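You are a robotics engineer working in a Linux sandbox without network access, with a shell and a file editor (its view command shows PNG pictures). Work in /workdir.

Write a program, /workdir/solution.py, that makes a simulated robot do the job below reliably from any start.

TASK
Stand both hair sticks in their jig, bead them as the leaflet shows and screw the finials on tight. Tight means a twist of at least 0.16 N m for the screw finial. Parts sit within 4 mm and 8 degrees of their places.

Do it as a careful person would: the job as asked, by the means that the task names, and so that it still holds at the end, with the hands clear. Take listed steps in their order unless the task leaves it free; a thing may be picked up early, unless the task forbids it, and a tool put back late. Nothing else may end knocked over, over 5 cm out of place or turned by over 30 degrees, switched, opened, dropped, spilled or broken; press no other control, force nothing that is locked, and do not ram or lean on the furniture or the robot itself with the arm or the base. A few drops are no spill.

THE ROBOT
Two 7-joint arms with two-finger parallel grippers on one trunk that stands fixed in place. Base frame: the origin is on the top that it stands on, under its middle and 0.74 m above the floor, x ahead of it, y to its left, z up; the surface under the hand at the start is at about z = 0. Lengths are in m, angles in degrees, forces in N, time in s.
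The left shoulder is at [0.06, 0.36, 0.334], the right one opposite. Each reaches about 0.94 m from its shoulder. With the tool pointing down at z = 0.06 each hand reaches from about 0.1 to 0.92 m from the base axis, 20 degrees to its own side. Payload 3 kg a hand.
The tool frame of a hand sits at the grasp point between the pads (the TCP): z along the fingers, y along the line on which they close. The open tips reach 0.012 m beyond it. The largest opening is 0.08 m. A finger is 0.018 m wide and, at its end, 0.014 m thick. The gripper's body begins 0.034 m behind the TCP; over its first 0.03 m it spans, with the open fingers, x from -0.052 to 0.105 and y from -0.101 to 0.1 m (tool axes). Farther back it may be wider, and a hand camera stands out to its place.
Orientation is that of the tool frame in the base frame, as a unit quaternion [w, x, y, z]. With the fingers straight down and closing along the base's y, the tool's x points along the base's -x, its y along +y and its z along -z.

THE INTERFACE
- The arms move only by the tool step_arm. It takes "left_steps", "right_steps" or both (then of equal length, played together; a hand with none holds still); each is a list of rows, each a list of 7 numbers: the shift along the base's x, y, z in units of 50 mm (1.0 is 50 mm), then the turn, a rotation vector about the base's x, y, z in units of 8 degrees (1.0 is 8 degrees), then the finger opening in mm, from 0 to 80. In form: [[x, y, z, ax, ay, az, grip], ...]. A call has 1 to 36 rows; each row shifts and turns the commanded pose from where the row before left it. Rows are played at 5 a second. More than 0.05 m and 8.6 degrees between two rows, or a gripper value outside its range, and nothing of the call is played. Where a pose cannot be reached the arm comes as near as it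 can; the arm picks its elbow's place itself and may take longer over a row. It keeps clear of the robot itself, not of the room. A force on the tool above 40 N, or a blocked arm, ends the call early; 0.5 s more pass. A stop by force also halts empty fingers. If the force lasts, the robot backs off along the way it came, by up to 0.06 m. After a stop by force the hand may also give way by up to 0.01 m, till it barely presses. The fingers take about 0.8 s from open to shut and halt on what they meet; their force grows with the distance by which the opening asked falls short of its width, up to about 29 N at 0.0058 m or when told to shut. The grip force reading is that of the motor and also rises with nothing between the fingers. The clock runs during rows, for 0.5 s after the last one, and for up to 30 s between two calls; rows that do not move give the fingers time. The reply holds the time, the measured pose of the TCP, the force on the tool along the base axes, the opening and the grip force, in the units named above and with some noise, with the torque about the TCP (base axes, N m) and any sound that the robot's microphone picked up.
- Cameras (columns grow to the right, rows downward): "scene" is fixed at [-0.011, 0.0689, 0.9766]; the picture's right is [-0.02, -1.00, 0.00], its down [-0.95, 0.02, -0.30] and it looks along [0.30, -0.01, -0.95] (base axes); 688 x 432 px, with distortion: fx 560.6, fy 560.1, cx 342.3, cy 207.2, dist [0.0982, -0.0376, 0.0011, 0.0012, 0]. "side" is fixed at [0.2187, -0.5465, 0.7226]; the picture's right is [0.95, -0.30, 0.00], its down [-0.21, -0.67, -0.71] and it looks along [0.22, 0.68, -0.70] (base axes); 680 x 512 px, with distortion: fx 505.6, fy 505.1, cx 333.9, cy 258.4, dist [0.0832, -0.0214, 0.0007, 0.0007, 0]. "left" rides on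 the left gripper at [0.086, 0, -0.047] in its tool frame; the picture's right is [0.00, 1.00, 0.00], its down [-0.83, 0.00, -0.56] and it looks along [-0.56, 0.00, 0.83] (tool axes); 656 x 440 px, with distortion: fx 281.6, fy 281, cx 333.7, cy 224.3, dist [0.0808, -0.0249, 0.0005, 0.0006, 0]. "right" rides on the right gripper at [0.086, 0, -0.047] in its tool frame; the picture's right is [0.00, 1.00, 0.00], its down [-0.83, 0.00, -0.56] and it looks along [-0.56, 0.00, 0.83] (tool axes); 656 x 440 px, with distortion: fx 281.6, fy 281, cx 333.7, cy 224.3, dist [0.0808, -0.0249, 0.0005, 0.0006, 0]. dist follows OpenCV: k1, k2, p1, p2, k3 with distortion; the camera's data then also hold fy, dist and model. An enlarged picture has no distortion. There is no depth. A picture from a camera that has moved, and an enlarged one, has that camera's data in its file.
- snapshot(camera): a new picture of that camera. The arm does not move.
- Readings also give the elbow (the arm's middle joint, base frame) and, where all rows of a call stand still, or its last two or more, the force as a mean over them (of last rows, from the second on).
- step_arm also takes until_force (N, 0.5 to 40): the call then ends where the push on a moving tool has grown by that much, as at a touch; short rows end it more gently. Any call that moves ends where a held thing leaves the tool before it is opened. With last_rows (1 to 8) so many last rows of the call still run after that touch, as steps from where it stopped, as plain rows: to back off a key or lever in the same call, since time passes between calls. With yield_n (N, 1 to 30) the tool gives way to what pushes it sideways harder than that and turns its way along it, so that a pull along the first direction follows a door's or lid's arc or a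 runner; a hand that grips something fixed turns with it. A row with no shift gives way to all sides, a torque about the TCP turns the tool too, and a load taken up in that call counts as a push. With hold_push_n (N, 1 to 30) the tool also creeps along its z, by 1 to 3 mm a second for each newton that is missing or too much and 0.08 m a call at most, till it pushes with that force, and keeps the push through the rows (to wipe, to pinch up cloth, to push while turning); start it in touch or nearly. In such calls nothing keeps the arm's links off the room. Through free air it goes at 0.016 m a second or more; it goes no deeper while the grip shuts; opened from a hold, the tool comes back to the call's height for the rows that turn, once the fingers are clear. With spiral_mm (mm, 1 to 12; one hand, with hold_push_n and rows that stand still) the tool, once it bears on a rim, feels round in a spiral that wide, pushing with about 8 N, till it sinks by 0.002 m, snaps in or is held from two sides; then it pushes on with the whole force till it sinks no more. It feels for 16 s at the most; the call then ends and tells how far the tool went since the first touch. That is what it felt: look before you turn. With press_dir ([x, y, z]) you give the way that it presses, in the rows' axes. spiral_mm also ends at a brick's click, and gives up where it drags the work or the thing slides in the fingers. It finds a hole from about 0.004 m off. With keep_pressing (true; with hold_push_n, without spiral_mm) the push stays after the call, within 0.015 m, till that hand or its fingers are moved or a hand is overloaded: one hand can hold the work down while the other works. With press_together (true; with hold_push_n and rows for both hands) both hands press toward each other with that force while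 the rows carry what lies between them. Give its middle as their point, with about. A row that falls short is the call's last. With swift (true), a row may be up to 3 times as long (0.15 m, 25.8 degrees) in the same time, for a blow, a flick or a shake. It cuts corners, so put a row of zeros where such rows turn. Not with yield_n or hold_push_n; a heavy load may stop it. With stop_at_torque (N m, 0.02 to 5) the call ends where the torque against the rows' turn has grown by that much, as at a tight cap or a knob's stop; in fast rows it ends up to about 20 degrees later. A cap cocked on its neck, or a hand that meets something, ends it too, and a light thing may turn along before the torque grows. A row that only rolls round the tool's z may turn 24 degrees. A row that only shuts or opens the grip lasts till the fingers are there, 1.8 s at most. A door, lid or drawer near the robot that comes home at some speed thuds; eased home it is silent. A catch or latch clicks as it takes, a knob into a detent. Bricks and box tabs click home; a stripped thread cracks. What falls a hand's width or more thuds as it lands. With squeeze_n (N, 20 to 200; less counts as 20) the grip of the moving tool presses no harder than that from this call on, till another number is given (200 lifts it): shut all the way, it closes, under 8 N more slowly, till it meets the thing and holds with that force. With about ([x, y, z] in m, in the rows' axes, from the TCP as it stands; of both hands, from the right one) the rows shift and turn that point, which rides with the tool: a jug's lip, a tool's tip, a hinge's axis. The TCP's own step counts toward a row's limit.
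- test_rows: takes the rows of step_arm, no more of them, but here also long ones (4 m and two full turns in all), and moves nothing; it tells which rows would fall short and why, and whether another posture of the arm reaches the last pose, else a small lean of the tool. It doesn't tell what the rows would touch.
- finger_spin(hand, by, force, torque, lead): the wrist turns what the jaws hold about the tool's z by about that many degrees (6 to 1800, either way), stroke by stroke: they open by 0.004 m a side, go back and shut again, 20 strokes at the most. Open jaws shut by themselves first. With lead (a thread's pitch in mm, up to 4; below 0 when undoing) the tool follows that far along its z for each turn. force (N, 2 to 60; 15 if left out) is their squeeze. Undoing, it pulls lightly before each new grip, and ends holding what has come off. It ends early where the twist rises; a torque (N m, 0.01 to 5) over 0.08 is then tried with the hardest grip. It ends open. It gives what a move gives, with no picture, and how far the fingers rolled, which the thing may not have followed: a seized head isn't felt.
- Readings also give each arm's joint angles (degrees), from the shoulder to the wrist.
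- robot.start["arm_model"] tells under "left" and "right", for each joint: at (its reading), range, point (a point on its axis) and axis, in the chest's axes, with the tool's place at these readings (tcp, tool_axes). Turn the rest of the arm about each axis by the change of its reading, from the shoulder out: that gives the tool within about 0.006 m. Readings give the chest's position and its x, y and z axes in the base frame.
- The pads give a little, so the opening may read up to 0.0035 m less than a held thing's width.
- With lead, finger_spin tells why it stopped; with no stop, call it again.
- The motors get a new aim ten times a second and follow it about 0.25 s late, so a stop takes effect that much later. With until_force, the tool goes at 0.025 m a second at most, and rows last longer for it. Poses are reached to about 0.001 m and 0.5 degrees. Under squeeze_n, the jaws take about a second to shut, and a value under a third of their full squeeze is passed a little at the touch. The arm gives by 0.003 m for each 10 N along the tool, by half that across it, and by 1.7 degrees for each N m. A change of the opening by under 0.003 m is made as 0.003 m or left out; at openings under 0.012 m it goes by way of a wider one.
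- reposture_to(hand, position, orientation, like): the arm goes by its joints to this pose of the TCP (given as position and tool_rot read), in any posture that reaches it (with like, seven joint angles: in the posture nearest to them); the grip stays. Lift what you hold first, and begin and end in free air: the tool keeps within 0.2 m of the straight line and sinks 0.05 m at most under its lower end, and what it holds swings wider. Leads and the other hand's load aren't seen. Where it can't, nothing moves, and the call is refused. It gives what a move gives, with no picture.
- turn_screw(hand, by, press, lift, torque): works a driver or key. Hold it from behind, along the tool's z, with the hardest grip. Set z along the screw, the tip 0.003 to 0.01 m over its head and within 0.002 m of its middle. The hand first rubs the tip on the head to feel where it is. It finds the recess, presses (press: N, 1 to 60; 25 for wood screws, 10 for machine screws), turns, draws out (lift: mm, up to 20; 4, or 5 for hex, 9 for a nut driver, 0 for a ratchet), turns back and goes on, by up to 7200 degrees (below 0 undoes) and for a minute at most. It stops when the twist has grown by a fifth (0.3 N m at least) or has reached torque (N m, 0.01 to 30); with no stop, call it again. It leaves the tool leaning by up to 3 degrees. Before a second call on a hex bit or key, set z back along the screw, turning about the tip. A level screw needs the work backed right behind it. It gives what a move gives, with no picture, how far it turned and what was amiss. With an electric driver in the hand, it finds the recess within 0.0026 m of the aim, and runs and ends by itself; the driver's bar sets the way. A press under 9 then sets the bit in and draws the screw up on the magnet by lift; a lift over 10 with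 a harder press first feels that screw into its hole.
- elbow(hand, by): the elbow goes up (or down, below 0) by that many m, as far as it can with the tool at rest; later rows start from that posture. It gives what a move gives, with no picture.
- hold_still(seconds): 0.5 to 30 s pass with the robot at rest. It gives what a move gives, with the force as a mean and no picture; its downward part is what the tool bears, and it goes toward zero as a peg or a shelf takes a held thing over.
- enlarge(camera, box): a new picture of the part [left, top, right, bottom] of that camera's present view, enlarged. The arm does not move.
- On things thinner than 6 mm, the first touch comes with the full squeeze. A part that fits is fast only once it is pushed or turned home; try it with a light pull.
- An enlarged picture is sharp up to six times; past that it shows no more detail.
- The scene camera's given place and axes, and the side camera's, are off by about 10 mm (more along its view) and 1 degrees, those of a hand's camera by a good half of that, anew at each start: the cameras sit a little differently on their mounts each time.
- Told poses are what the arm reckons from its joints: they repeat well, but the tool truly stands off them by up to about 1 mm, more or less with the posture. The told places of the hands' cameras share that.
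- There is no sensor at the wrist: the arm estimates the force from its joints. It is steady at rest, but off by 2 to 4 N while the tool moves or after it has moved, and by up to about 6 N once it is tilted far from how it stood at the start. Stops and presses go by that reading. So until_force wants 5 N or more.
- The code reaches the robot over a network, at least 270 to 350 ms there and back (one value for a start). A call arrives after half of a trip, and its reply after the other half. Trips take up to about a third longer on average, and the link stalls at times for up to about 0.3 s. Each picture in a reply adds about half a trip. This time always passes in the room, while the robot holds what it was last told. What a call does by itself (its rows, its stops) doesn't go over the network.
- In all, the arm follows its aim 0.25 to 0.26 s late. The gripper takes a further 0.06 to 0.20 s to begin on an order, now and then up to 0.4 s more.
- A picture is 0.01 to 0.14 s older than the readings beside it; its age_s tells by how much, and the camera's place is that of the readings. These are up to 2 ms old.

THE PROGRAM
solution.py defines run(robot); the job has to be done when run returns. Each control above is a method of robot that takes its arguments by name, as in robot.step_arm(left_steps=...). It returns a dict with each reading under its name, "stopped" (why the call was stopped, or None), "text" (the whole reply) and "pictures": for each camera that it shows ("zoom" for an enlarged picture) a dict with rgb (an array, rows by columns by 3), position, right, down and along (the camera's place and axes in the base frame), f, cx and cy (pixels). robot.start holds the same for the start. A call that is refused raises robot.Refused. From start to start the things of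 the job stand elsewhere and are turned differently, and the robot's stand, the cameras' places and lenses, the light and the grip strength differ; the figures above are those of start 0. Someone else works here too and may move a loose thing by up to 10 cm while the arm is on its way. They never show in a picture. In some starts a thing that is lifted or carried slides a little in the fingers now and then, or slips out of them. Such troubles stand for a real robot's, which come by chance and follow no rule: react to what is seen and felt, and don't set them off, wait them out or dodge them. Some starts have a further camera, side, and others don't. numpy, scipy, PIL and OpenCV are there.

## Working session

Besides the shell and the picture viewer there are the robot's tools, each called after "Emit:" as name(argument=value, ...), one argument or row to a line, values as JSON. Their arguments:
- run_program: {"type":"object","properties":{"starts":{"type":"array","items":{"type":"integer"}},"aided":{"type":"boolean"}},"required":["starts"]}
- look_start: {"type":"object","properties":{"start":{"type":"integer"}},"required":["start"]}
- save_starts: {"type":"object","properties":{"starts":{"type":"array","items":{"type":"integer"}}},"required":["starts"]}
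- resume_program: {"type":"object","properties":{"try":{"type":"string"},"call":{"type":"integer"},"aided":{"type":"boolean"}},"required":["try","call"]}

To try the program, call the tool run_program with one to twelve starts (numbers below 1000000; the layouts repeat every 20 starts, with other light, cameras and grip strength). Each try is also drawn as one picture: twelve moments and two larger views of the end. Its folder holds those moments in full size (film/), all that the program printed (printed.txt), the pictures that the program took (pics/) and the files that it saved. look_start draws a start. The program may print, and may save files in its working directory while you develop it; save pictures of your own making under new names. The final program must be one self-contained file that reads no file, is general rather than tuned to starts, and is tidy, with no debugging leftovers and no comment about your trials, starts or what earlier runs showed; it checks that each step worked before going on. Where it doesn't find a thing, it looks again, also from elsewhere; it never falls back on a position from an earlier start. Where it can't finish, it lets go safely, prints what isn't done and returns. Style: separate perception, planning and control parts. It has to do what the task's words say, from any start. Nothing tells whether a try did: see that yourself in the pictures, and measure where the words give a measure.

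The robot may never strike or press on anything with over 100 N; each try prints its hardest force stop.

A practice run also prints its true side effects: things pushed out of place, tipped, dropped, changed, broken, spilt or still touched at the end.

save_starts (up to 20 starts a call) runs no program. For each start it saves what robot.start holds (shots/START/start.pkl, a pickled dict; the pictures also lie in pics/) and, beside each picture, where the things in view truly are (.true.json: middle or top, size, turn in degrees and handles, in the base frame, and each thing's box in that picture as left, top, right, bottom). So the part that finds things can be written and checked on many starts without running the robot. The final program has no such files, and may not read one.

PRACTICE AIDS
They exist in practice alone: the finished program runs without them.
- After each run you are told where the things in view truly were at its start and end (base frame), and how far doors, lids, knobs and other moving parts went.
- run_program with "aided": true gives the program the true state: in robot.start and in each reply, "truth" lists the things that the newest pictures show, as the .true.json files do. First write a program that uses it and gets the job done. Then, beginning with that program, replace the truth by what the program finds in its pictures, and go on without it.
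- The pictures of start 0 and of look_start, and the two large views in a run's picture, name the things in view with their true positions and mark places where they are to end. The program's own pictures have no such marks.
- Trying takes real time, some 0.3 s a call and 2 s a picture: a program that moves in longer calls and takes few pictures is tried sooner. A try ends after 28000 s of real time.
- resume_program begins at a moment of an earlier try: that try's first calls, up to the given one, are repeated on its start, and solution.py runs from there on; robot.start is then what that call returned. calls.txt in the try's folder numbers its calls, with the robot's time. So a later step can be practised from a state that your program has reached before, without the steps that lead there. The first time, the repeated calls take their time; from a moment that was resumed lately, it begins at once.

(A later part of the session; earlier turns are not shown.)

```bash
cd /workdir && cat src/ib_bench.py src/j_ways.py
```

```text
# ======================================================================================
# Planning: what is known of the bench
# ======================================================================================

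class Bench:
    """The places of the kit's things. It keeps the planner's room in step with them."""

    def __init__(self, room):
        self.room = room
        self.places = {}
        self.sticks = []
        self.parts = []
        self.drops = []
        self.tips = {}
        self.beads = {name: [] for name in SLOTS}
        room.put_box("unseen", Pose(), (0.2, -2, 0), (2, 2, 0.29))

    def place(self, name, pose):
        self.places[name] = pose
        if name == "jig":
            x, y = pose.p[:2]
            self.room.put_box(name, pose, (-0.077, -0.03, -JIG_HEIGHT), (0.077, 0.03, 1 * MM))
            self.room.put_box("left wall", Pose(), (-2, y + 0.54, 0), (2, 3, 2))
            self.room.put_box("back wall", Pose(), (x + 0.44, -3, 0), (3, 3, 2))
            self.room.put_box("next kit", Pose(), (-2, -2, 0), (2, y - 0.4, 0.06))
            self.room.put_easel("next leaflet", Pose.flat(x + 0.17, y - 0.9, -90), 0.9)
        elif name == "leaflet":
            self.room.put_easel(name, pose @ Pose(-5 * MM * EY), LEAFLET_WIDTH + 0.02)
            self.room.solids.pop("unseen", None)
        elif name == "board":
            self.room.put_box(name, pose, (-0.075, -0.095, 0), (0.075, 0.095, 0.041))
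        elif name == "rest":
            self.room.put_box(name, pose, (-0.075, -0.05, 0), (0.075, 0.05, 0.028))

    def lay_stick(self, stick):
        """Enters a lying stick, in the place of any that was known to lie there."""
        self.sticks = [other for other in self.sticks
                       if np.any(abs(stick.inverse()(other(STICK_MIDDLE)) - STICK_MIDDLE) > (0.008, 0.008, 0.1))] + [stick]

    def forget_part(self, middle):
        self.parts = [(part, pose) for part, pose in self.parts if np.linalg.norm(pose(part.middle) - middle) > 5 * MM]

    def slot(self, name):
        return self.places["jig"] @ SLOTS[name]

    def reserve(self, name, height=0.0):
        """Keeps the arms off a slot's stick, and off what reaches so far over its tip."""
        top = STICK_LENGTH - SLOT_DEPTH + height
        self.room.put_box(name + " stick", self.slot(name), (-0.006, -0.006, 0), (0.006, 0.006, top))

    def vacate(self, name):
        self.room.solids.pop(name + " stick", None)

    def seat(self, name):
        """Where the next part's foot comes to rest on a standing stick."""
        tip = self.tips[name].p
        return Pose(tip + unit(self.slot(name).p - tip) * self.bare(name))

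    def bare(self, name):
        """The length of a stick's rod that is still without beads."""
        return STICK_LENGTH - COLLAR_TOP - sum(part.height for part in self.beads[name])

    def details(self, taken):
        """The room as the fingers meet it, without the thing at the pose that is to be taken."""
        room = self.room.without("board", "rest")
        board, rest = self.places.get("board"), self.places.get("rest")
        if board:
            room.put_box("board", board, (-0.075, -0.095, 0), (0.075, 0.095, BOARD_HEIGHT))
            for k, peg in enumerate(board(PEGS)):
                if np.linalg.norm(peg - taken.p) > 5 * MM:
                    room.put_box(f"peg {k}", Pose(peg * (1, 1, 0)), (-0.004, -0.004, 0), (0.004, 0.004, PIN_HEIGHT))
        if rest:
            room.put_box("rest", rest, (-0.075, -0.05, 0), (0.075, 0.05, REST_HEIGHT))
            for x in RAILS:
                room.put_box(f"rail {x}", rest, (x - RAIL_WIDTH / 2, -0.05, 0), (x + RAIL_WIDTH / 2, 0.05, RAIL_HEIGHT))
        for k, (part, pose) in enumerate(self.parts):
            if pose is not taken:
                half = part.width / 2
                room.put_box(f"part {k}", pose, (-half, -half, 0), (half, half, part.height))
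        for k, stick in enumerate(self.sticks):
            if stick.gap(taken)[0] > 5 * MM:
                room.put_box(f"stick {k}", stick, (-0.005, -0.005, 0), (0.005, 0.005, STICK_LENGTH))
        return room

    def ground(self, points):
        """The height of the flat top under each point."""
        heights = np.zeros(len(points))
        for name, (length, width, height) in FLAT_TOPS.items():
            if name in self.places:
                local = self.places[name].inverse()(points)[:, :2]
                heights[np.all(abs(local) < (length / 2, width / 2), 1)] = height
        return heights

    def resting_spots(self, near):
        """Points round another at which the middle of a stray part may be."""
        spots = area_points(0.5, 0.5, 7 * MM, 3 * MM) + near * (1, 1, 0)
        return spots + np.outer(self.ground(spots), UP)

    def in_sight(self, point, eye):
        room = self.room.without("board", "rest", "next kit")
        return room.distance(np.linspace(point, eye, 100)).min() > 2 * MM

    def free_space(self, points):
        """How far points on the table are from all that is known to be there."""
        room = self.details(Pose(UP)).without("table")
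        feet = np.array([(0.04, 0.36, 0), (0.04, -0.36, 0)])
        return np.minimum(room.distance(points + 5 * MM * UP), cdist(points, feet).min(1) - 0.11)


# ======================================================================================
# Planning: ways to look at things, to take them and to put them in place
# ======================================================================================

LEANS = 0, 12, 20, 28
OPEN, STICK_OPEN = 30, 24
ORBIT_STEP, STARTED = 30, 5 * MM


@dataclass(frozen=True)
class StickGrasp:
    """Where a stick is held, how far the hand leans over its rod and rolls round it, and what speaks against that."""
    along: float
    lean: float
    roll: float
    cost: float

    @property
    def on_rod(self):
        return self.along > COLLAR_TOP


def stick_grasps(*places):
    return [StickGrasp(along * MM, lean, roll, cost + abs(roll) / 15)
            for along, lean, cost in places for roll in ((0, -14, 14) if along * MM > COLLAR_TOP else (0,))]


STANDING_GRASPS = stick_grasps((135, 30, 0.0), (165, 30, 0.2), (135, 15, 0.2), (165, 15, 0.3), (165, 0, 0.2), (76, 30, 0.0))
FETCHING_GRASPS = stick_grasps((76, 0, 0.0), (76, 15, 0.1), (45, 0, 0.3), (45, 15, 0.4), (135, 0, 1.0), (135, 15, 1.0))


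@dataclass
class Way:
    """Poses for one hand to follow, with its posture at the first and what speaks against it all."""
    side: str
    poses: list
    joints: np.ndarray
    cost: float


def cheapest(ways):
    return min((way for way in ways if way and way.cost < BARRED), key=lambda way: way.cost, default=None)


def finger_points(opening):
    """Points all over the two fingers, in the tool's frame."""
    pad = itertools.product(np.linspace(-9, 9, 5), np.linspace(0, 14, 4), (11.5, 4, -4))
    stem = itertools.product((-10, 0, 10), (8, 16, 24), (-14, -24))
    points = np.array([*pad, *stem]) + (0, opening / 2, 0)
    return np.r_[points, points * (1, -1, 1)] * MM


def with_room(tool, details, back, depths, opening):
    """The tool drawn back by the least of the depths at which its open fingers touch nothing."""
    for depth in depths:
        pose = tool.shifted(back * depth * MM)
        if details.distance(pose(finger_points(opening))).min() > 1 * MM:
            return pose
    return None


def viewpoint(point, distance, heading, elevation):
    """The tool's pose whose camera looks down at a point; past 90 degrees the hand is upside down."""
    tool = tool_pose(ORIGIN, heading, 55.8 - elevation)
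    camera = tool @ TOLD_MOUNT
    return tool.shifted(point - distance * camera.z - camera.p)


def side_by_side(tool, apart):
    return [tool.shifted(side * apart / 2 * tool.y) for side in (-1, 1)]


def stick_grasp(stick, grasp, details):
    """The tool's pose that takes a lying stick with the camera over its blade, or None."""
    across = unit(np.cross(UP, stick.z))
    level = Pose(stick(UP * grasp.along), np.array([stick.z, across, np.cross(stick.z, across)]).T)
    tool = level @ Pose(rot=turn(EX, grasp.roll)) @ tool_pose(ORIGIN, 0, -grasp.lean)
    depths = (7, 8, 9) if grasp.lean == 15 or (grasp.lean == 0 and not grasp.on_rod) else (2.5, 6.5, 7.5, 8.5, 9.5, 10.2)
    return with_room(tool, details, -tool.z, depths, STICK_OPEN)


def part_grasps(part, pose, headings, lean, details):
    """The tool's poses that take a part by its sides."""
    depths = np.arange({"spacer bead": 6, "finial": 3}.get(part.kind, 4), 9.5)
    tools = [with_room(tool_pose(pose(part.middle), heading, -lean), details, UP, depths, OPEN) for heading in headings]
    return [tool for tool in tools if tool]


def orbit(tool, centre, degrees, step=15.0):
    """The poses of a tool that turns clockwise about the vertical through a point."""
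    angles = np.linspace(0, degrees, int(np.ceil(abs(degrees) / step - 1e-6)) + 1)
    return [tool.turned(turn(UP, -angle), centre) for angle in angles]


class Ways:
    """Plans ways for the hands, from the newest readings and what is known of the bench."""

    def __init__(self, planner, bench, readings):
        self.planner, self.bench, self.readings = planner, bench, readings

    def joints(self, side):
        return np.array(self.readings[side + "_joint angles"], float)

    def rate(self, side, options, extra=0.0, other_joints=Planner.RESTING):
        if not len(options):
            return []
        choices = self.planner.rate(side, options, self.joints(side), other_joints)
        return [Way(side, poses, choice.joints, choice.cost + more)
                for poses, choice, more in zip(options, choices, np.broadcast_to(extra, len(options)))]

    def best(self, side, options, extra=0.0):
        return cheapest(self.rate(side, options, extra))

    def change(self, side):
        """What it costs to park the other arm first."""
        return 0.4 * (abs(self.joints(OTHER[side]) - Planner.RESTING).max() > 8)

    def to_look(self, point, distance, elevations=(90, 70), apart=0.08, sides=SIDES):
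        """Two places side by side, from which either hand sees a point."""
        ways = []
        for side in sides:
            tools = [viewpoint(point, distance, heading, elevation) for heading in HEADINGS for elevation in elevations]
            options = [side_by_side(tool, apart) for tool in tools
                       if self.planner.sees(side, tool, [point], Planner.RESTING)]
            ways.append(self.best(side, options, self.change(side)))
        return cheapest(ways)

    def to_watch(self, side, slot, other_way):
        """Two places from which a hand sees the other one's stick over its slot, best along the jig."""
        other = self.planner.arms[OTHER[side]]
        postures = [self.joints(OTHER[side])]
        for pose in other_way.poses[1:]:
            postures += list(other.solve(pose.p, pose.rot, postures[-1])[0])
        marks = slot.p + np.outer((0.003, 0.03, 0.06), UP)
        options, extra = [], []
        for heading, elevation, distance in itertools.product(range(10, 360, 20), (32, 47, 130, 145), (0.26, 0.34)):
            poses = side_by_side(viewpoint(marks[1], distance, heading, elevation), 0.09)
            if all(self.planner.sees(side, pose, marks, postures[:2]) for pose in poses):
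                options.append(poses)
                extra.append(2 * np.cos(np.radians(heading)) ** 2 + 3 * distance)
        return cheapest(self.rate(side, options, extra, np.array(postures)))

    def to_take(self, side, grasps, extra=0.0, hover=0.09):
        return self.rate(side, [[tool.shifted(UP * hover), tool] for tool in grasps], extra)

    def to_stand(self, side, held, slot):
        """From over a slot down into it and away from the stick again."""
        options = []
        for yaw in (0, 180):
            tool = slot @ Pose.flat(0, 0, yaw) @ held.inverse()
            home = tool.shifted(-UP * SLOT_DEPTH)
            options.append([tool.shifted(UP * 0.025), tool, home, home.shifted(-0.035 * home.z)])
        return self.best(side, options)

    def stick_takes(self, sticks, grasps):
        """All ways to take one of the sticks, the best first, each with its stick and grasp."""
        found = []
        for side in SIDES:
            choices = [(stick, grasp, stick_grasp(stick, grasp, details))
                       for stick, details in ((stick, self.bench.details(stick)) for stick in sticks) for grasp in grasps]
            choices = [choice for choice in choices if choice[2]]
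            ways = self.to_take(side, [tool for *_, tool in choices], [grasp.cost for _, grasp, _ in choices])
            found += [(way, stick, grasp) for way, (stick, grasp, _) in zip(ways, choices) if way.cost < BARRED]
        return sorted(found, key=lambda take: take[0].cost)

    def to_take_for_standing(self, sticks, slot):
        """The way, the stick and the grasp that best get a stick into the slot, or None."""
        best, least, standing = None, 7.0, {}
        for way, stick, grasp in self.stick_takes(sticks, STANDING_GRASPS):
            if way.cost > least:
                break
            held = way.poses[-1].inverse() @ stick
            key = way.side, grasp, abs(held.x[1]) > 0.7
            if key not in standing:
                standing[key] = self.to_stand(way.side, held, slot)
            if standing[key] and way.cost + standing[key].cost < least:
                best, least = (way, stick, grasp), way.cost + standing[key].cost
        return best

    def free_spots(self, near):
        """Points of the bare table, those with more room and nearer by first."""
        jig = self.bench.places["jig"].p
        spots = area_points(0.44, 0.8, 0.0, 0.04) + (0.4, jig[1], 0)
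        worth = np.minimum(self.bench.free_space(spots), 0.1) - 0.1 * np.linalg.norm(spots - near * (1, 1, 0), axis=1)
        return spots[np.argsort(-worth)]

    def to_lay_for_standing(self, side, held, slot):
        """A way to lay a stick on the table where it can be taken anew and stood."""
        lying = [Pose.flat(*spot[:2], yaw, 7 * MM) @ Pose(-0.11 * EX, np.array([EY, UP, EX]).T)
                 for spot in self.free_spots(slot.p)[:24] for yaw in range(0, 360, 45)]
        lying = [stick for stick in lying
                 if self.bench.free_space(stick(np.outer(np.linspace(0, 0.2, 9), UP)) * (1, 1, 0)).min() > 0.035]
        upright = Pose.flat(0, 0, 0 if abs(held.x[1]) > 0.7 else 90)
        flips = [upright, upright @ Pose.flat(0, 0, 180)]
        tools = [min((stick @ flip @ held.inverse() for flip in flips), key=lambda tool: tool.z[2]) for stick in lying]
        ways = sorted(zip(self.to_take(side, tools), lying), key=lambda pair: pair[0].cost)
        ways = [(way, stick) for way, stick in ways if way.cost < 3][:30]
        take = self.to_take_for_standing([stick for _, stick in ways], slot)
        return next((way for way, stick in ways if take and stick is take[1]), None)

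    def to_lay(self, side, cargo):
        """A way to put something on the table just as it was taken."""
        tools = [Pose(spot + UP * 0.015, turn(UP, yaw) @ cargo.grasp.rot)
                 for spot in self.free_spots(cargo.grasp.p)[:8] for yaw in range(0, 360, 60)]
        reach = [self.bench.free_space((tool @ cargo.held)(cargo.hull) * (1, 1, 0)).min() for tool in tools]
        return cheapest(self.to_take(side, tools, 20 * np.clip(0.05 - np.array(reach), 0, None)))

    def over_rod(self, held, tip):
        """The tool's poses that put a held part's foot on a rod's tip."""
        return [Pose(tip.p, turn(UP, heading)) @ held.inverse() for heading in HEADINGS]

    def to_thread(self, side, held, tip):
        """Two places to look at a rod's tip from, then onto the tip and down the rod."""
        options = [[*side_by_side(tool.shifted(UP * 0.025), 0.05), tool, tool.shifted(UP * (tip.p[2] - 0.022 - tool.p[2]))]
                   for tool in self.over_rod(held, tip)]
        return self.best(side, options)

    def to_screw(self, side, held, tip, extra=0.0):
        """Two places to look at a rod's tip from, then onto the tip and round it as far as may be."""
        ways = []
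        for span in (240, 180, 120, 90, 60):
            options = [[*side_by_side(tool.shifted(UP * 0.025), 0.05), *orbit(tool.shifted(-UP * STARTED), tip.p, span, ORBIT_STEP)]
                       for tool in self.over_rod(held, tip)]
            ways.append(self.best(side, options, extra + 120 / span))
            if ways[-1] and ways[-1].cost < extra + 2.5:
                break
        return cheapest(ways)

    def to_take_part(self, part, pose, tip):
        """The best way to take a part such that it can be brought onto a rod, and the part's pose for that."""
        details = self.bench.details(pose)
        onward = self.to_screw if part is FINIAL else self.to_thread
        ends = [pose] if part is FINIAL else [pose, pose.turned(turn(pose.y, 180), pose(part.middle))]
        if abs(pose.z[2]) > 0.97:
            ends = [max(ends, key=lambda end: end.z[2])]
            choices = [(HEADINGS, lean, lean / 20) for lean in LEANS]
        else:
            choices = [([heading_of(pose.z) + back], lean, 0.0) for lean in (0, 35, 20, -18, 45) for back in (0, 180)]
        best, least = None, BARRED
        for headings, lean, extra in choices:
            grasps = part_grasps(part, pose, headings, lean, details)
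            for side in SIDES:
                take = cheapest(self.to_take(side, grasps, self.change(side) + extra, hover=0.035))
                for end in ends if take else ():
                    held = take.poses[-1].inverse() @ end
                    rest = held.z[2] < 0.4 and take.cost < least and onward(side, held, tip)
                    if rest and take.cost + rest.cost < least:
                        best, least = (take, end), take.cost + rest.cost
            if least < 3.5:
                break
        return best

    def to_fetch_part(self, part, pose):
        """The best way to take a part anyhow."""
        details = self.bench.details(pose)
        headings = heading_of(pose.z) + np.arange(0, 360, 15)
        grasps = [tool for lean in (0, 20, 35) for tool in part_grasps(part, pose, headings, lean, details)]
        return cheapest(way for side in SIDES for way in self.to_take(side, grasps, hover=0.035))

    def to_tighten(self, tip):
        """A way to screw a finial that sits on a rod's tip, with either hand."""
        ways = []
        for lean in LEANS:
            held = tool_pose(FINIAL.middle + 3 * MM * UP, 0, -lean).inverse()
            ways += [self.to_screw(side, held, tip, self.change(side) + lean / 20) for side in SIDES]
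            if cheapest(ways) and cheapest(ways).cost < 2.5:
                break
        return cheapest(ways)
```

```bash
cd /workdir && cat src/k_control.py src/l_scout.py
```

```text
# ======================================================================================
# Control: one hand's moves, grip and camera
# ======================================================================================

class Trouble(Exception):
    """A step that did not work."""


class Refusal(Trouble):
    """A call that the robot did not carry out."""


class NoWay(Trouble):
    """A posture that an arm cannot get to from where it is."""


@dataclass
class Cargo:
    """What a hand holds: the thing's pose in the tool's frame, and the tool's pose as it took it."""
    held: Pose
    grasp: Pose
    width: float
    hull: np.ndarray


class Hand:
    """Moves one arm. All hands share one dict of the newest readings."""

    def __init__(self, robot, side, readings, planner):
        self.robot, self.side, self.readings, self.planner = robot, side, readings, planner
        self.arm = planner.arms[side]
        self.grip = 80.0
        self.cargo, self.load = None, NO_LOAD
        self.aim, self.way = self.pose, None
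        self.carried_to = None
        self.eye = Eye(robot, self)

    @property
    def pose(self):
        w, x, y, z = self.readings[self.side + "_tool_rot"]
        return Pose(self.readings[self.side + "_position"], Rotation.from_quat([x, y, z, w]).as_matrix())

    @property
    def joints(self):
        return np.array(self.readings[self.side + "_joint angles"], float)

    @property
    def other_joints(self):
        return np.array(self.readings[OTHER[self.side] + "_joint angles"], float)

    @property
    def opening(self):
        return self.readings[self.side + "_grip_width"] / MM

    @property
    def twist(self):
        """The torque against a clockwise turn about the vertical, in N m."""
        return float(self.readings[self.side + "_moment"][2])

    @property
    def parked(self):
        return abs(self.joints - Planner.RESTING).max() < 8

    def call(self, method, **arguments):
        try:
            reply = getattr(self.robot, method)(**arguments)
        except self.robot.Refused as refusal:
            raise Refusal(f"{method} was refused: {refusal}") from None
        self.readings.update(reply)
        if self.cargo:
            self.carried_to = (self.pose @ self.cargo.held).p
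            if "left the tool" in (reply["stopped"] or ""):
                self.aim = self.pose
                self.lose_cargo()
        return reply

    def play(self, rows, **options):
        return self.call("step_arm", **{self.side + "_steps": rows}, **options)

    def row(self, shift=(0, 0, 0), spin=(0, 0, 0)):
        return [*(float(v) / 0.05 for v in shift), *(float(np.degrees(v)) / 8 for v in spin), float(self.grip)]

    def rows(self, targets, stride=0.03, swing=7.5):
        """Rows from the present aim through the targets, none longer than the stride and the swing."""
        rows = []
        for start, target in zip([self.aim, *targets], targets):
            distance, angle = start.gap(target)
            count = int(max(1, np.ceil(distance / stride - 1e-6), np.ceil(angle / swing - 1e-6)))
            rows += [self.row((target.p - start.p) / count, rotvec(target.rot @ start.rot.T) / count)] * count
        return rows

    def glide(self, *targets, stride=0.03, swing=7.5, rest=1, **options):
        """Moves along straight lines. Returns why the move stopped early, or None."""
        rows = self.rows(targets, stride, swing) + [self.row()] * rest
        for first in range(0, len(rows), 36):
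            stopped = self.play(rows[first:first + 36], **options)["stopped"]
            if stopped:
                self.aim = self.pose
                return stopped
        self.aim = targets[-1]
        distance, angle = self.pose.gap(self.aim)
        if distance > 6 * MM or angle > 3:
            self.aim = self.pose
            return "it fell short"
        return None

    def reach(self, *targets, **options):
        stopped = self.glide(*targets, **options)
        if stopped:
            raise Trouble(f"the {self.side} hand did not get there: {stopped}")

    def rise(self, height, **options):
        self.reach(self.aim.shifted(UP * height), **options)

    def descend(self, tool):
        """Brings the open fingers down round a thing, feeling for what may be in the way."""
        stopped = self.glide(tool.shifted(UP * 0.025), tool, stride=0.005, until_force=8)
        if stopped and self.pose.gap(tool)[0] > 2.5 * MM:
            raise Trouble(f"the {self.side} fingers met something on their way down")

    def withdraw(self):
        """Takes the open fingers away from the work: back along the tool, then up."""
        away = self.aim.shifted(-0.035 * self.aim.z)
        self.reach(away, away.shifted(UP * 0.05), stride=0.015, rest=2)

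    def set_grip(self, opening, squeeze=200):
        self.grip = opening
        self.play([self.row()] * 2, squeeze_n=squeeze)
        if abs(self.opening - opening) > 3.5 if opening else self.readings[self.side + "_grasp_force"] < 20:
            self.play([self.row()] * 4)

    def open_to(self, opening):
        if abs(self.opening - opening) > 3:
            self.set_grip(opening)

    def take(self, thing, width, shape):
        """Shuts the fingers on a thing of the given pose, width and shape."""
        grasp = self.pose
        self.set_grip(0)
        if self.opening * MM > width + 1.5 * MM:
            self.play([self.row()] * 4)
        self.cargo = Cargo(grasp.inverse() @ thing, grasp, width, np.concatenate(shape.pieces))
        if self.opening * MM > width + 2.5 * MM:
            self.cargo = None
            raise Trouble(f"the {self.side} fingers shut on something else")
        self.check_cargo()

    def check_cargo(self):
        if self.opening * MM < max(self.cargo.width - 5.5 * MM, 1 * MM):
            self.lose_cargo()

    def lose_cargo(self):
        self.cargo, self.load = None, NO_LOAD
        raise Trouble(f"the {self.side} hand is empty")

    def release(self, opening=30):
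        self.cargo, self.load = None, NO_LOAD
        self.set_grip(opening)

    def travel(self, joints, target=None):
        """Goes through free air to a posture; where the robot refuses a move, by another way."""
        target, load = target or self.arm.tool(joints), np.r_[finger_balls(self.opening), self.load]
        for refusals in range(7):
            vias = self.planner.path(self.side, self.joints, joints, self.other_joints, load, direct=refusals % 2 == 0)
            if vias is None:
                break
            for hop in [hop for last, via in zip([self.joints, *vias], vias) for hop in self.arm.hops(last, via)]:
                pose = target if np.allclose(hop, joints) else self.arm.tool(hop)
                try:
                    self.hop(hop, pose)
                except Refusal:
                    if refusals % 2:
                        self.glide(*map(self.arm.tool, np.linspace(self.joints, hop, 8)[1:-1]), pose)
                    break
            else:
                return
        distance, angle = self.pose.gap(target)
        if distance > 3 * MM or angle > 2:
            raise NoWay(f"the {self.side} arm finds no way there")

    def hop(self, joints, pose):
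        x, y, z, w = Rotation.from_matrix(pose.rot).as_quat().tolist()
        stopped = self.call("reposture_to", hand=self.side, position=pose.p.tolist(),
                            orientation=[w, x, y, z], like=joints.tolist())["stopped"]
        self.aim = pose
        if stopped or self.pose.gap(pose)[0] > 0.01:
            self.aim = self.pose
            raise Trouble(f"the {self.side} arm was stopped on its way: {stopped}")
        if self.cargo:
            self.check_cargo()

    def go(self, way):
        """Travels to the first pose of a planned way, and comes to rest there."""
        if way is None:
            raise Trouble(f"the {self.side} arm cannot reach there")
        self.way = way
        self.travel(way.joints, way.poses[0])
        self.play([self.row()])

    def shun_way(self):
        """Makes later plans prefer other postures than the one last gone to."""
        if self.way:
            self.planner.shunned[self.side].append(self.way.joints)

    def forget(self):
        self.planner.shunned[self.side], self.carried_to = [], None

    def park(self):
        if not self.parked:
            self.travel(Planner.RESTING)
        self.way = None

    def calibrate(self):
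        """Finds where the camera sits on the hand, by looking at the empty fingers."""
        self.set_grip(24)
        self.eye.find_pads()
        sightings = self.eye.study_pads()
        self.set_grip(80)
        return self.eye.settle_mount(sightings + self.eye.study_pads())

    def look_twice(self, way, *regions):
        """Enlarged pictures of each region (points, margin), from the first two poses of a way."""
        poses = sorted(way.poses[:2], key=lambda pose: pose.gap(self.aim)[0])
        pictures = []
        for pose in poses:
            if pose.gap(self.aim)[0] > 1 * MM:
                self.reach(pose, rest=2)
            pictures.append([self.eye.zoom(*region) for region in regions])
        return [list(views) for views in zip(*pictures)]


# ======================================================================================
# Control: looking round
# ======================================================================================

class Scout:
    """Moves the hands to look at things, and enters what they see in the bench."""

    def __init__(self, robot, hands, ways):
        self.robot, self.hands, self.ways, self.bench = robot, hands, ways, ways.bench
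        self.fixed = [name for name in robot.start["pictures"] if name not in SIDES]

    def park(self, side):
        """Parks an arm; the other one goes first where it is in the way."""
        try:
            self.hands[side].park()
        except NoWay:
            self.hands[OTHER[side]].park()
            self.hands[side].park()

    def start(self, way, opening=None):
        """Parks the other arm and brings a way's own to its first pose."""
        if way is None:
            raise Trouble("neither arm can reach there")
        self.park(OTHER[way.side])
        hand = self.hands[way.side]
        if opening:
            hand.open_to(opening)
        hand.go(way)
        return hand

    def fixed_views(self):
        return [View(self.robot.snapshot(camera=name)["pictures"][name]) for name in self.fixed]

    def overviews(self):
        """Lists of views of the whole table, each from other places than the last."""
        for side in SIDES:
            self.park(side)
        yield [hand.eye.look() for hand in self.hands.values()]
        yield self.fixed_views()
        for y in (0.0, 0.35, -0.25, 0.7):
            way = self.ways.to_look(np.array([0.33, y, 0.0]), 0.5, (90, 75))
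            if way:
                yield [self.start(way).eye.look()] + self.fixed_views()

    def survey(self, names):
        """Finds the larger things; views of the hands count for more, as their cameras' places are known."""
        wanted = list(names)
        for views in self.overviews():
            for name in list(wanted):
                hits = [hit for view in views for hit in search(view, name)]
                score, flat = max(hits, key=lambda hit: hit[0], default=(0, None))
                if score > (0.87 if name == "jig" else 0):
                    self.bench.place(name, level_jig(flat) if name == "jig" else flat)
                    wanted.remove(name)
            if not wanted:
                return
        if set(wanted) - {"rest"} - set(self.bench.places):
            raise Trouble("cannot find the " + " or the ".join(wanted))

    def measure_jig(self):
        jig = self.bench.places["jig"]
        for elevations in ((70, 56), (90, 45), (62, 80)):
            way = self.ways.to_look(jig.p, 0.22, elevations, apart=0.1)
            views, = self.start(way).look_twice(way, (jig(JIG_SHAPE.points), 20 * MM))
            fit = find_jig(views, jig)
            if fit.support > 0.75:
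                return self.bench.place("jig", fit.pose)
        raise Trouble("cannot make out the jig")

    def tour(self, firsts, distance, elevations):
        """Looks at the table round the given points, then all round the jig. Yields area, way and view."""
        jig = self.bench.places["jig"].p * (1, 1, 0)
        firsts = [point * (1, 1, 0) for point in firsts]
        tiles = [jig + (x, y, 0) for y in (0.0, 0.22, -0.22, 0.42, -0.42) for x in (0.08, -0.12, 0.26)]
        for area in firsts + sorted(tiles, key=lambda tile: np.linalg.norm(tile - firsts[0])):
            way = self.ways.to_look(area, distance, elevations)
            if way:
                yield area, way, self.start(way).eye.look()

    def find_sticks(self, *firsts):
        """Finds at least one lying stick."""
        for area, way, view in self.tour(firsts, 0.3, (90, 70)):
            for _, rest in search(view, "rest", area, 0.2)[:1]:
                self.bench.place("rest", rest)
            flats = stick_candidates(view, area)[:3]
            regions = [(stick_ends(laid_stick(flat)), 25 * MM) for flat in flats]
            pairs = self.hands[way.side].look_twice(way, *regions) if flats else []
            fits = [fit for fit in map(find_lying_stick, pairs, flats) if fit.support > 0.68]
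            for fit in sorted(fits, key=lambda fit: fit.support):
                self.bench.lay_stick(fit.pose)
            if fits:
                return
        raise Trouble("cannot find a stick")

    def read_board(self):
        """Finds the bead board and what stands on its pegs."""
        for elevations in ((62, 54), (75,), (48, 68)):
            board = self.bench.places["board"]
            way = self.ways.to_look(board.p, 0.27, elevations)
            hand = self.start(way)
            found = search(hand.eye.look(), "board", board.p, 0.2)
            if not found:
                self.survey(["board"])
                continue
            self.bench.place("board", found[0][1])
            if found[0][1].gap(board)[0] < 0.04:
                pegs = found[0][1](PEGS)
                views, = hand.look_twice(way, (pegs, 22 * MM))
                found = [identify(views, Pose(peg)) for peg in pegs]
                self.bench.parts = [(part, fit.pose) for part, fit in filter(None, found)]
                return
        raise Trouble("cannot make out the bead board")

    def find_stray(self, part):
        """Finds a part that lies anywhere on the table."""
        for area, way, view in self.tour([*self.bench.drops[:2], self.bench.places["board"].p], 0.32, (68, 55)):
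            spots = stray_candidates(view, part, self.bench.resting_spots(area))
            for spot in [spot for spot in spots if self.bench.in_sight(spot, view.pose.p)][:5]:
                fit = find_stray_part([self.hands[way.side].eye.zoom(spot, 16 * MM)], part, spot)
                if fit.support > 0.7:
                    pose = self.measure_stray(part, fit.pose, view.pose.p)
                    if pose:
                        return self.bench.parts.append((part, pose))
                    break

    def measure_stray(self, part, rough, eye):
        """A stray part's pose from two close views, or None."""
        shape, height = PART_SHAPES[part.kind], self.bench.ground(rough(part.middle)[None])[0]
        middle = grounded(rough, shape, height, eye)(part.middle)
        for elevations in ((62, 72), (48, 85)):
            way = self.ways.to_look(middle, 0.21, elevations, apart=0.1)
            if way:
                views, = self.start(way).look_twice(way, (middle, 18 * MM))
                fit = find_stray_part(views, part, middle)
                if fit.support > 0.72:
                    return grounded(fit.pose, shape, height, (views[0].pose.p + views[1].pose.p) / 2)
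        return None

    def find_part(self, part):
        """The pose of a loose part."""
        for look in (None, self.read_board, partial(self.find_stray, part)):
            if look:
                look()
            for known, pose in self.bench.parts:
                if known == part:
                    return pose
        raise Trouble(f"cannot find a {part}")

    def study(self, points):
        """Two close views from the side of some points over the jig."""
        way = self.ways.to_look(points.mean(0), 0.22, (35, 50), apart=0.09)
        return self.start(way).look_twice(way, (points, 16 * MM))[0]

    def stands(self, name, look=None):
        """Whether a stick stands on the bottom of a slot; `look` gives views of some points."""
        self.bench.reserve(name)
        stood = self.bench.slot(name).shifted(-UP * SLOT_DEPTH)
        fit = find_standing_stick((look or self.study)(stood(np.outer((SLOT_DEPTH, STICK_LENGTH), UP))), stood)
        if fit.support < 0.45 or abs(fit.pose.p[2] - stood.p[2]) > 4 * MM:
            self.bench.vacate(name)
            return False
        self.bench.tips[name] = Pose(fit.pose(UP * STICK_LENGTH))
        return True

    def bears(self, name, part, look=None):
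        """Whether a part sits next above a stick's beads; `look` gives views of some points."""
        seat = self.bench.seat(name)
        if find_seated_part((look or self.study)(seat(part.middle)[None]), part, seat).support < 0.55:
            return False
        if part is FINIAL:
            self.bench.reserve(name, 0.018)
        else:
            self.bench.beads[name].append(part)
        return True


def level_jig(flat):
    return Pose.flat(*flat.p[:2], flat.yaw % 180, JIG_HEIGHT)
```

```bash
cd /workdir && cat src/m_job.py
```

```text
# ======================================================================================
# Control: the steps of the job
# ======================================================================================

@dataclass
class Step:
    """A step of the job: how to do it, and how to see whether it is done after all."""
    title: str
    do: object
    done: object = None


class Job:
    """Does the steps, each with its own check, and tries again after a trouble."""

    TRIES = 7

    def __init__(self, robot):
        readings = dict(robot.start)
        planner = Planner(robot.start)
        self.hands = {side: Hand(robot, side, readings, planner) for side in SIDES}
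        self.bench = Bench(planner.room)
        self.ways = Ways(planner, self.bench, readings)
        self.scout = Scout(robot, self.hands, self.ways)

    def steps(self):
        yield Step("look at the bench", self.prepare)
        for name in SLOTS:
            yield Step(f"stand the {name} stick", partial(self.stand_stick, name), partial(self.scout.stands, name))
        for name, part in BEADING:
            yield Step(f"thread a {part} on the {name} stick",
                       partial(self.thread_bead, name, part), partial(self.scout.bears, name, part))
        for name in SLOTS:
            yield Step(f"start a finial on the {name} stick",
                       partial(self.start_finial, name), partial(self.scout.bears, name, FINIAL))
            yield Step(f"screw the {name} finial tight", partial(self.tighten_finial, name))

    def attempt(self, step):
        """Whether a step was done in the end."""
        for hand in self.hands.values():
            hand.forget()
        for troubles in range(self.TRIES):
            try:
                if not (troubles and step.done and step.done()):
                    step.do()
                return True
            except Trouble as trouble:
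                print(f"Trouble at '{step.title}': {trouble}")
                for hand in self.hands.values():
                    hand.shun_way()
                self.clear_hands()
        return False

    def clear_hands(self):
        """Frees the hands from the work, puts down what they hold and parks them."""
        for act in (self.back_off, self.put_away, lambda hand: self.scout.park(hand.side)):
            for hand in sorted(self.hands.values(), key=lambda hand: hand.cargo is not None):
                try:
                    act(hand)
                except Trouble as trouble:
                    print(f"Trouble at clearing the hands: {trouble}")
        for hand in self.hands.values():
            if hand.carried_to is not None:
                self.bench.drops.insert(0, hand.carried_to)
                hand.carried_to = None
        self.bench.sticks, self.bench.parts = [], []

    def back_off(self, hand):
        """Raises a hand that is at the work; an empty one lets go first."""
        hand.aim = hand.pose
        if hand.cargo:
            hand.rise(np.clip(0.27 - hand.pose.p[2], 0, 0.08), stride=0.01)
        elif self.bench.room.distance(hand.pose.p) < 0.03:
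            hand.open_to(max(hand.opening, OPEN))
            hand.withdraw()

    def put_away(self, hand):
        if hand.cargo:
            hand.check_cargo()
            self.lay_down(self.ways.to_lay(hand.side, hand.cargo))

    def lay_down(self, way):
        """Lowers the cargo till it or the fingers all but touch the table, and lets go."""
        hand = self.scout.start(way)
        points = np.r_[finger_points(hand.opening + 12), hand.cargo.held(hand.cargo.hull)]
        tool = way.poses[1].shifted(UP * (1.5 * MM - way.poses[1](points)[:, 2].min()))
        hand.reach(tool.shifted(UP * 0.015))
        hand.glide(tool, stride=0.002, until_force=6)
        hand.release(hand.opening + 12)
        hand.rise(0.08)

    def prepare(self):
        for hand in self.hands.values():
            hand.rise(max(0.42 - hand.pose.p[2], 0))
        for hand in self.hands.values():
            hand.park()
            for lean in (0, 25, -25):
                if not hand.eye.calibrated:
                    hand.travel(Planner.RESTING + (0, 0, 0, 0, 0, lean, 0))
                    hand.calibrate()
        self.scout.survey(["leaflet", "jig", "board", "rest"])
        self.scout.measure_jig()

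    # ---------------------------------------------------------------- sticks

    def stand_stick(self, name):
        slot = self.bench.slot(name)
        if not self.bench.sticks:
            self.scout.find_sticks(self.bench.places.get("rest", slot).p, *self.bench.drops[:2])
        take = self.ways.to_take_for_standing(self.bench.sticks, slot)
        if take is None:
            self.move_stick(slot)
            take = self.ways.to_take_for_standing(self.bench.sticks, slot)
        if take is None:
            raise Trouble("no hand can stand a stick from where it lies")
        self.insert_stick(self.take_stick(*take), name)

    def move_stick(self, slot):
        """Lays a stick where there is room to take it the right way."""
        takes = self.ways.stick_takes(self.bench.sticks, FETCHING_GRASPS)
        if not takes:
            raise Trouble("no hand can take a stick from where it lies")
        hand = self.take_stick(*takes[0])
        way = self.ways.to_lay_for_standing(hand.side, hand.cargo.held, slot)
        if way is None:
            raise Trouble("there is no room to lay the stick down")
        middle = (way.poses[1] @ hand.cargo.held)(STICK_MIDDLE)
        self.lay_down(way)
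        self.scout.find_sticks(middle)

    def take_stick(self, way, stick, grasp):
        hand = self.scout.start(way, STICK_OPEN)
        fit = find_stick_again(hand.eye.zoom(stick_ends(stick), 10 * MM), stick)
        if fit.support < 0.55:
            raise Trouble("the stick is no longer where it lay")
        shift = (fit.pose(STICK_MIDDLE) - stick(STICK_MIDDLE)) * (1, 1, 0)
        tool = way.poses[-1].shifted(shift)
        hand.reach(tool.shifted(UP * 0.03))
        hand.descend(tool)
        self.bench.sticks.remove(stick)
        width = 4 * MM if grasp.on_rod else (8 if abs(stick.x[2]) < 0.7 else 5) * MM
        hand.take(stick.shifted(shift), width, STICK_SHAPE)
        hand.load = np.array([(*hand.cargo.held(UP * z), 0.008) for z in np.linspace(0, STICK_LENGTH, 13)])
        hand.reach(hand.aim.shifted(UP * 0.015), stride=0.005)
        hand.rise(0.1)
        hand.check_cargo()
        return hand

    def insert_stick(self, hand, name):
        """Lowers a stick into its slot while the other hand's camera watches the tip."""
        slot, watcher = self.bench.slot(name), self.hands[OTHER[hand.side]]
        for _ in range(3):
            way = self.ways.to_stand(hand.side, hand.cargo.held, slot)
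            self.scout.start(way)
            watch = self.ways.to_watch(watcher.side, slot, way)
            if watch:
                break
            hand.shun_way()
        self.bench.reserve(name, 0.08)
        try:
            watcher.open_to(80)
            watcher.go(watch)
            for miss in (0, 0, 0, 0.8, -0.8, 1.6, -1.6, 0):
                mouth = self.aim_stick(hand, watcher, watch, name)
                if mouth and self.lower_stick(hand, mouth.shifted(miss * MM * slot.y)):
                    break
            else:
                raise Trouble("the stick does not go into its slot")
        except Trouble:
            if hand.cargo:
                self.bench.vacate(name)
            raise
        self.bench.reserve(name)
        hand.release(OPEN)
        hand.withdraw()
        if not self.scout.stands(name, lambda points: watcher.look_twice(watch, (points, 12 * MM))[0]):
            self.bench.reserve(name)
            raise Trouble("the stick does not stand in its slot")

    def aim_stick(self, hand, watcher, watch, name):
        """Measures the held stick and its slot. Returns the slot, or None while the stick must be righted."""
        hand.check_cargo()
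        slot, jig, stick = self.bench.slot(name), self.bench.places["jig"], hand.pose @ hand.cargo.held
        wide, close = watcher.look_twice(watch, (np.r_[stick(np.outer((0, COLLAR_TOP), UP)), [slot.p]], 30 * MM),
                                         (np.array([stick.p, slot.p]), 12 * MM))
        pivot = UP * (stick.inverse()(hand.pose.p))[2]
        seen, mouth = find_hanging_stick(wide, close, stick, pivot), find_slot(wide, close, jig, SLOTS[name])
        if seen.support < 0.45 or mouth.support < 0.5:
            raise Trouble("cannot make out the stick over its slot")
        hand.cargo.held = hand.pose.inverse() @ seen.pose
        upright = Pose(mouth.pose.p, turn_onto(seen.pose.z, UP) @ seen.pose.rot)
        upright = upright.turned(turn(UP, wrap(slot.yaw - upright.yaw, 180)))
        hand.reach(upright.shifted(UP * 5 * MM) @ hand.cargo.held.inverse(), stride=0.012, rest=2)
        return upright if angle_between(seen.pose.z, UP) < 3 else None

    def lower_stick(self, hand, mouth):
        """Whether the stick went down to the bottom of its slot; if not, it is raised again."""
        tool = mouth @ hand.cargo.held.inverse()
        hand.glide(tool.shifted(UP * 3 * MM), tool.shifted(-UP * 8 * MM), stride=0.002, until_force=6)
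        for force in (8, 14):
            hand.check_cargo()
            if 5 * MM < tool.p[2] - hand.pose.p[2] < SLOT_DEPTH - 3 * MM:
                hand.glide(tool.shifted(-UP * (SLOT_DEPTH + 6 * MM)), stride=0.004, until_force=force)
        if tool.p[2] - hand.pose.p[2] > SLOT_DEPTH - 3 * MM:
            return True
        hand.reach(tool.shifted(UP * 8 * MM), stride=0.008, rest=2)
        return False

    # ---------------------------------------------------------------- beads

    def take_part(self, part, name):
        """Takes a part such that it can be brought onto a rod; where it lies badly, moves it first."""
        for _ in range(2):
            pose = self.scout.find_part(part)
            take = self.ways.to_take_part(part, pose, self.bench.tips[name])
            if take:
                return self.grasp_part(part, *take)
            hand = self.grasp_part(part, self.ways.to_fetch_part(part, pose), pose)
            self.put_away(hand)
            self.bench.drops.insert(0, hand.carried_to)
        raise Trouble(f"no hand can bring the {part} to the rod")

    def grasp_part(self, part, way, pose):
        hand = self.scout.start(way, OPEN)
        fit = find_part_again(hand.eye.zoom(pose(part.middle), 13 * MM), part, pose)
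        if fit.support < 0.55:
            raise Trouble(f"the {part} is no longer where it was")
        hand.descend(way.poses[-1].shifted(fit.pose.p - pose.p))
        self.bench.forget_part(pose(part.middle))
        hand.take(fit.pose, part.width, PART_SHAPES[part.kind])
        hand.reach(*(hand.aim.shifted(UP * lift * MM) for lift in (4, 8, 12, 72)))
        hand.check_cargo()
        return hand

    def set_on_rod(self, hand, part, name, way, depth):
        """Brings a held part onto a rod's tip and at least so far down. Returns the tool's pose on the tip."""
        self.scout.start(way)
        for miss in (ORIGIN, ORIGIN, EX, -EX, EY, -EY):
            views, = hand.look_twice(way, (self.bench.tips[name].p - 4 * MM * UP, 8 * MM))
            tip = find_rod_tip(views, self.bench.tips[name], self.bench.bare(name))
            hand.check_cargo()
            held = find_held_part(hand.eye.zoom((hand.pose @ hand.cargo.held)(part.middle), 15 * MM), part, hand.cargo.held)
            if tip.support < 0.4 or held.support < 0.45:
                raise Trouble(f"cannot make out the {part} and the rod's tip")
            self.bench.tips[name], hand.cargo.held = tip.pose, held.pose
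            tool = way.poses[2].turned(turn_onto((way.poses[2] @ held.pose).z, UP))
            tool = tool.shifted(tip.pose.p + 1.2 * MM * miss - tool(held.pose.p))
            hand.reach(tool.shifted(UP * 0.012), tool.shifted(UP * 3 * MM), stride=0.02, rest=2)
            hand.glide(tool.shifted(-UP * 7 * MM), stride=0.002, until_force=5)
            hand.check_cargo()
            if tool.p[2] - hand.pose.p[2] > depth:
                return tool
            hand.rise(0.025)
        raise Trouble(f"the {part} does not go onto the rod")

    def thread_bead(self, name, part):
        hand = self.take_part(part, name)
        way = self.ways.to_thread(hand.side, hand.cargo.held, self.bench.tips[name])
        tool = self.set_on_rod(hand, part, name, way, 5 * MM)
        lowest = max(way.poses[-1].p[2], tool.p[2] - self.bench.bare(name) + 2 * MM)
        hand.glide(tool.shifted(UP * (lowest - tool.p[2])), stride=0.005, until_force=7)
        self.leave_on_rod(hand, name, part, tool)

    def leave_on_rod(self, hand, name, part, tool):
        """Lets go of a part, goes up past the tool's pose on the rod's tip, and sees that the part sits."""
        hand.release(OPEN)
        hand.rise(tool.p[2] + 0.03 - hand.aim.p[2], rest=2)
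        if not self.scout.bears(name, part, lambda points: [hand.eye.zoom(points, 15 * MM)]):
            raise Trouble(f"the {part} does not sit on the stick")

    # ---------------------------------------------------------------- finials

    def start_finial(self, name):
        hand = self.take_part(FINIAL, name)
        way = self.ways.to_screw(hand.side, hand.cargo.held, self.bench.tips[name])
        tool = self.set_on_rod(hand, FINIAL, name, way, 1.5 * MM)
        screwing = Screwing(hand, way, hand.pose(hand.cargo.held.p), self.bench.slot(name).p)
        self.bench.reserve(name, 0.018)
        hand.cargo = None
        screwing.start_thread()
        self.leave_on_rod(hand, name, FINIAL, tool)

    def tighten_finial(self, name):
        tip, seat = self.bench.tips[name], self.bench.seat(name)
        way = self.ways.to_tighten(tip)
        hand = self.scout.start(way, OPEN)

        def foot():
            fit = find_seated_part(hand.look_twice(way, (seat(FINIAL.middle), 16 * MM))[0], FINIAL, seat)
            if fit.support < 0.55:
                raise Trouble("cannot make out the finial on its stick")
            return fit.pose.p

        first = foot()
        hand.descend(way.poses[2].shifted(np.r_[first[:2], seat.p[2] + 1 * MM] - tip.p + STARTED * UP))
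        screwing = Screwing(hand, way, first, self.bench.slot(name).p)
        screwing.run_down()
        twist = screwing.tighten()
        screwing.square_stick()
        hand.rise(0.03)
        if foot()[2] > seat.p[2] + 2.2 * MM:
            raise Trouble("the finial is not down on the beads")
        print(f"The {name} finial took a twist of {twist:.2f} N m.")


class Screwing:
    """Turns a finial down its rod, stroke by stroke, from the pose in which the hand is.

    Once it is tight the fingers slip from facet to facet, and the twist rises and falls with each.
    The strokes therefore end at differing angles.
    """

    FACET, PLAY, SQUEEZE = 45.0, 18.0, 34

    def __init__(self, hand, way, foot, slot):
        righting = np.clip((slot - foot) * (1, 1, 0), -2 * MM, 2 * MM)
        self.hand, self.start, self.centre = hand, hand.aim.shifted(righting), foot + righting
        self.span = ORBIT_STEP * (len(way.poses) - 3)
        self.angle = 0.0

    def move(self, angle, swing=15):
        """Turns the hand to an angle of its span."""
        poses = orbit(self.start.turned(turn(UP, -self.angle), self.centre), self.centre, angle - self.angle)
        self.hand.reach(*poses, swing=swing, swift=swing > 8, rest=2)
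        self.angle = angle

    def drive(self, first, last, swing=15):
        """Grips the finial at one angle and turns it to another."""
        self.move(first)
        self.hand.set_grip(0, squeeze=self.SQUEEZE)
        if not 15 < self.hand.opening < 21:
            raise Trouble("the finial is not between the fingers")
        self.move(last, swing)

    def let_go(self):
        """Opens the fingers. Returns the twist that they bore: at rest, the reading's own error stays as it is."""
        twist = self.hand.twist
        self.hand.set_grip(OPEN)
        return twist - self.hand.twist

    def start_thread(self):
        """Gives a held finial its first turn."""
        self.move(self.span)
        for _ in range(int(np.ceil(240 / self.span)) - 1):
            self.let_go()
            self.drive(0, self.span)

    def run_down(self):
        """Turns in long strokes till the finial meets the beads."""
        for count in range(int(9 * 360 / (self.span - self.FACET / 4))):
            self.drive(0, self.span - count % 2 * self.FACET / 2)
            if self.let_go() > 0.075:
                return
        raise Trouble("the finial turns without end")

    def tighten(self):
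        """Turns on in short strokes till one of them ends with more twist than is asked. Returns that twist."""
        most = 0.0
        for count in range(24):
            last = self.span - 17 * count % min(self.FACET, self.span - 25)
            self.drive(max(last - 60, 0), last, swing=5)
            most = max(most, self.let_go())
            if most > TIGHT + (0.05, 0.025, 0.005)[count // 8]:
                return most
        raise Trouble("the finial does not come tight")

    def square_stick(self):
        """Turns the stick against one end of its play in the slot, and back to the middle."""
        self.drive(0, 50, swing=5)
        self.move(50 - self.PLAY, swing=3)
        self.let_go()
        self.move(0)


def run(robot):
    job = Job(robot)
    steps = list(job.steps())
    while steps and job.attempt(steps[0]):
        steps.pop(0)
    job.clear_hands()
    print("Not done: " + "; ".join(step.title for step in steps) if steps else "Both hair sticks are done.")
```

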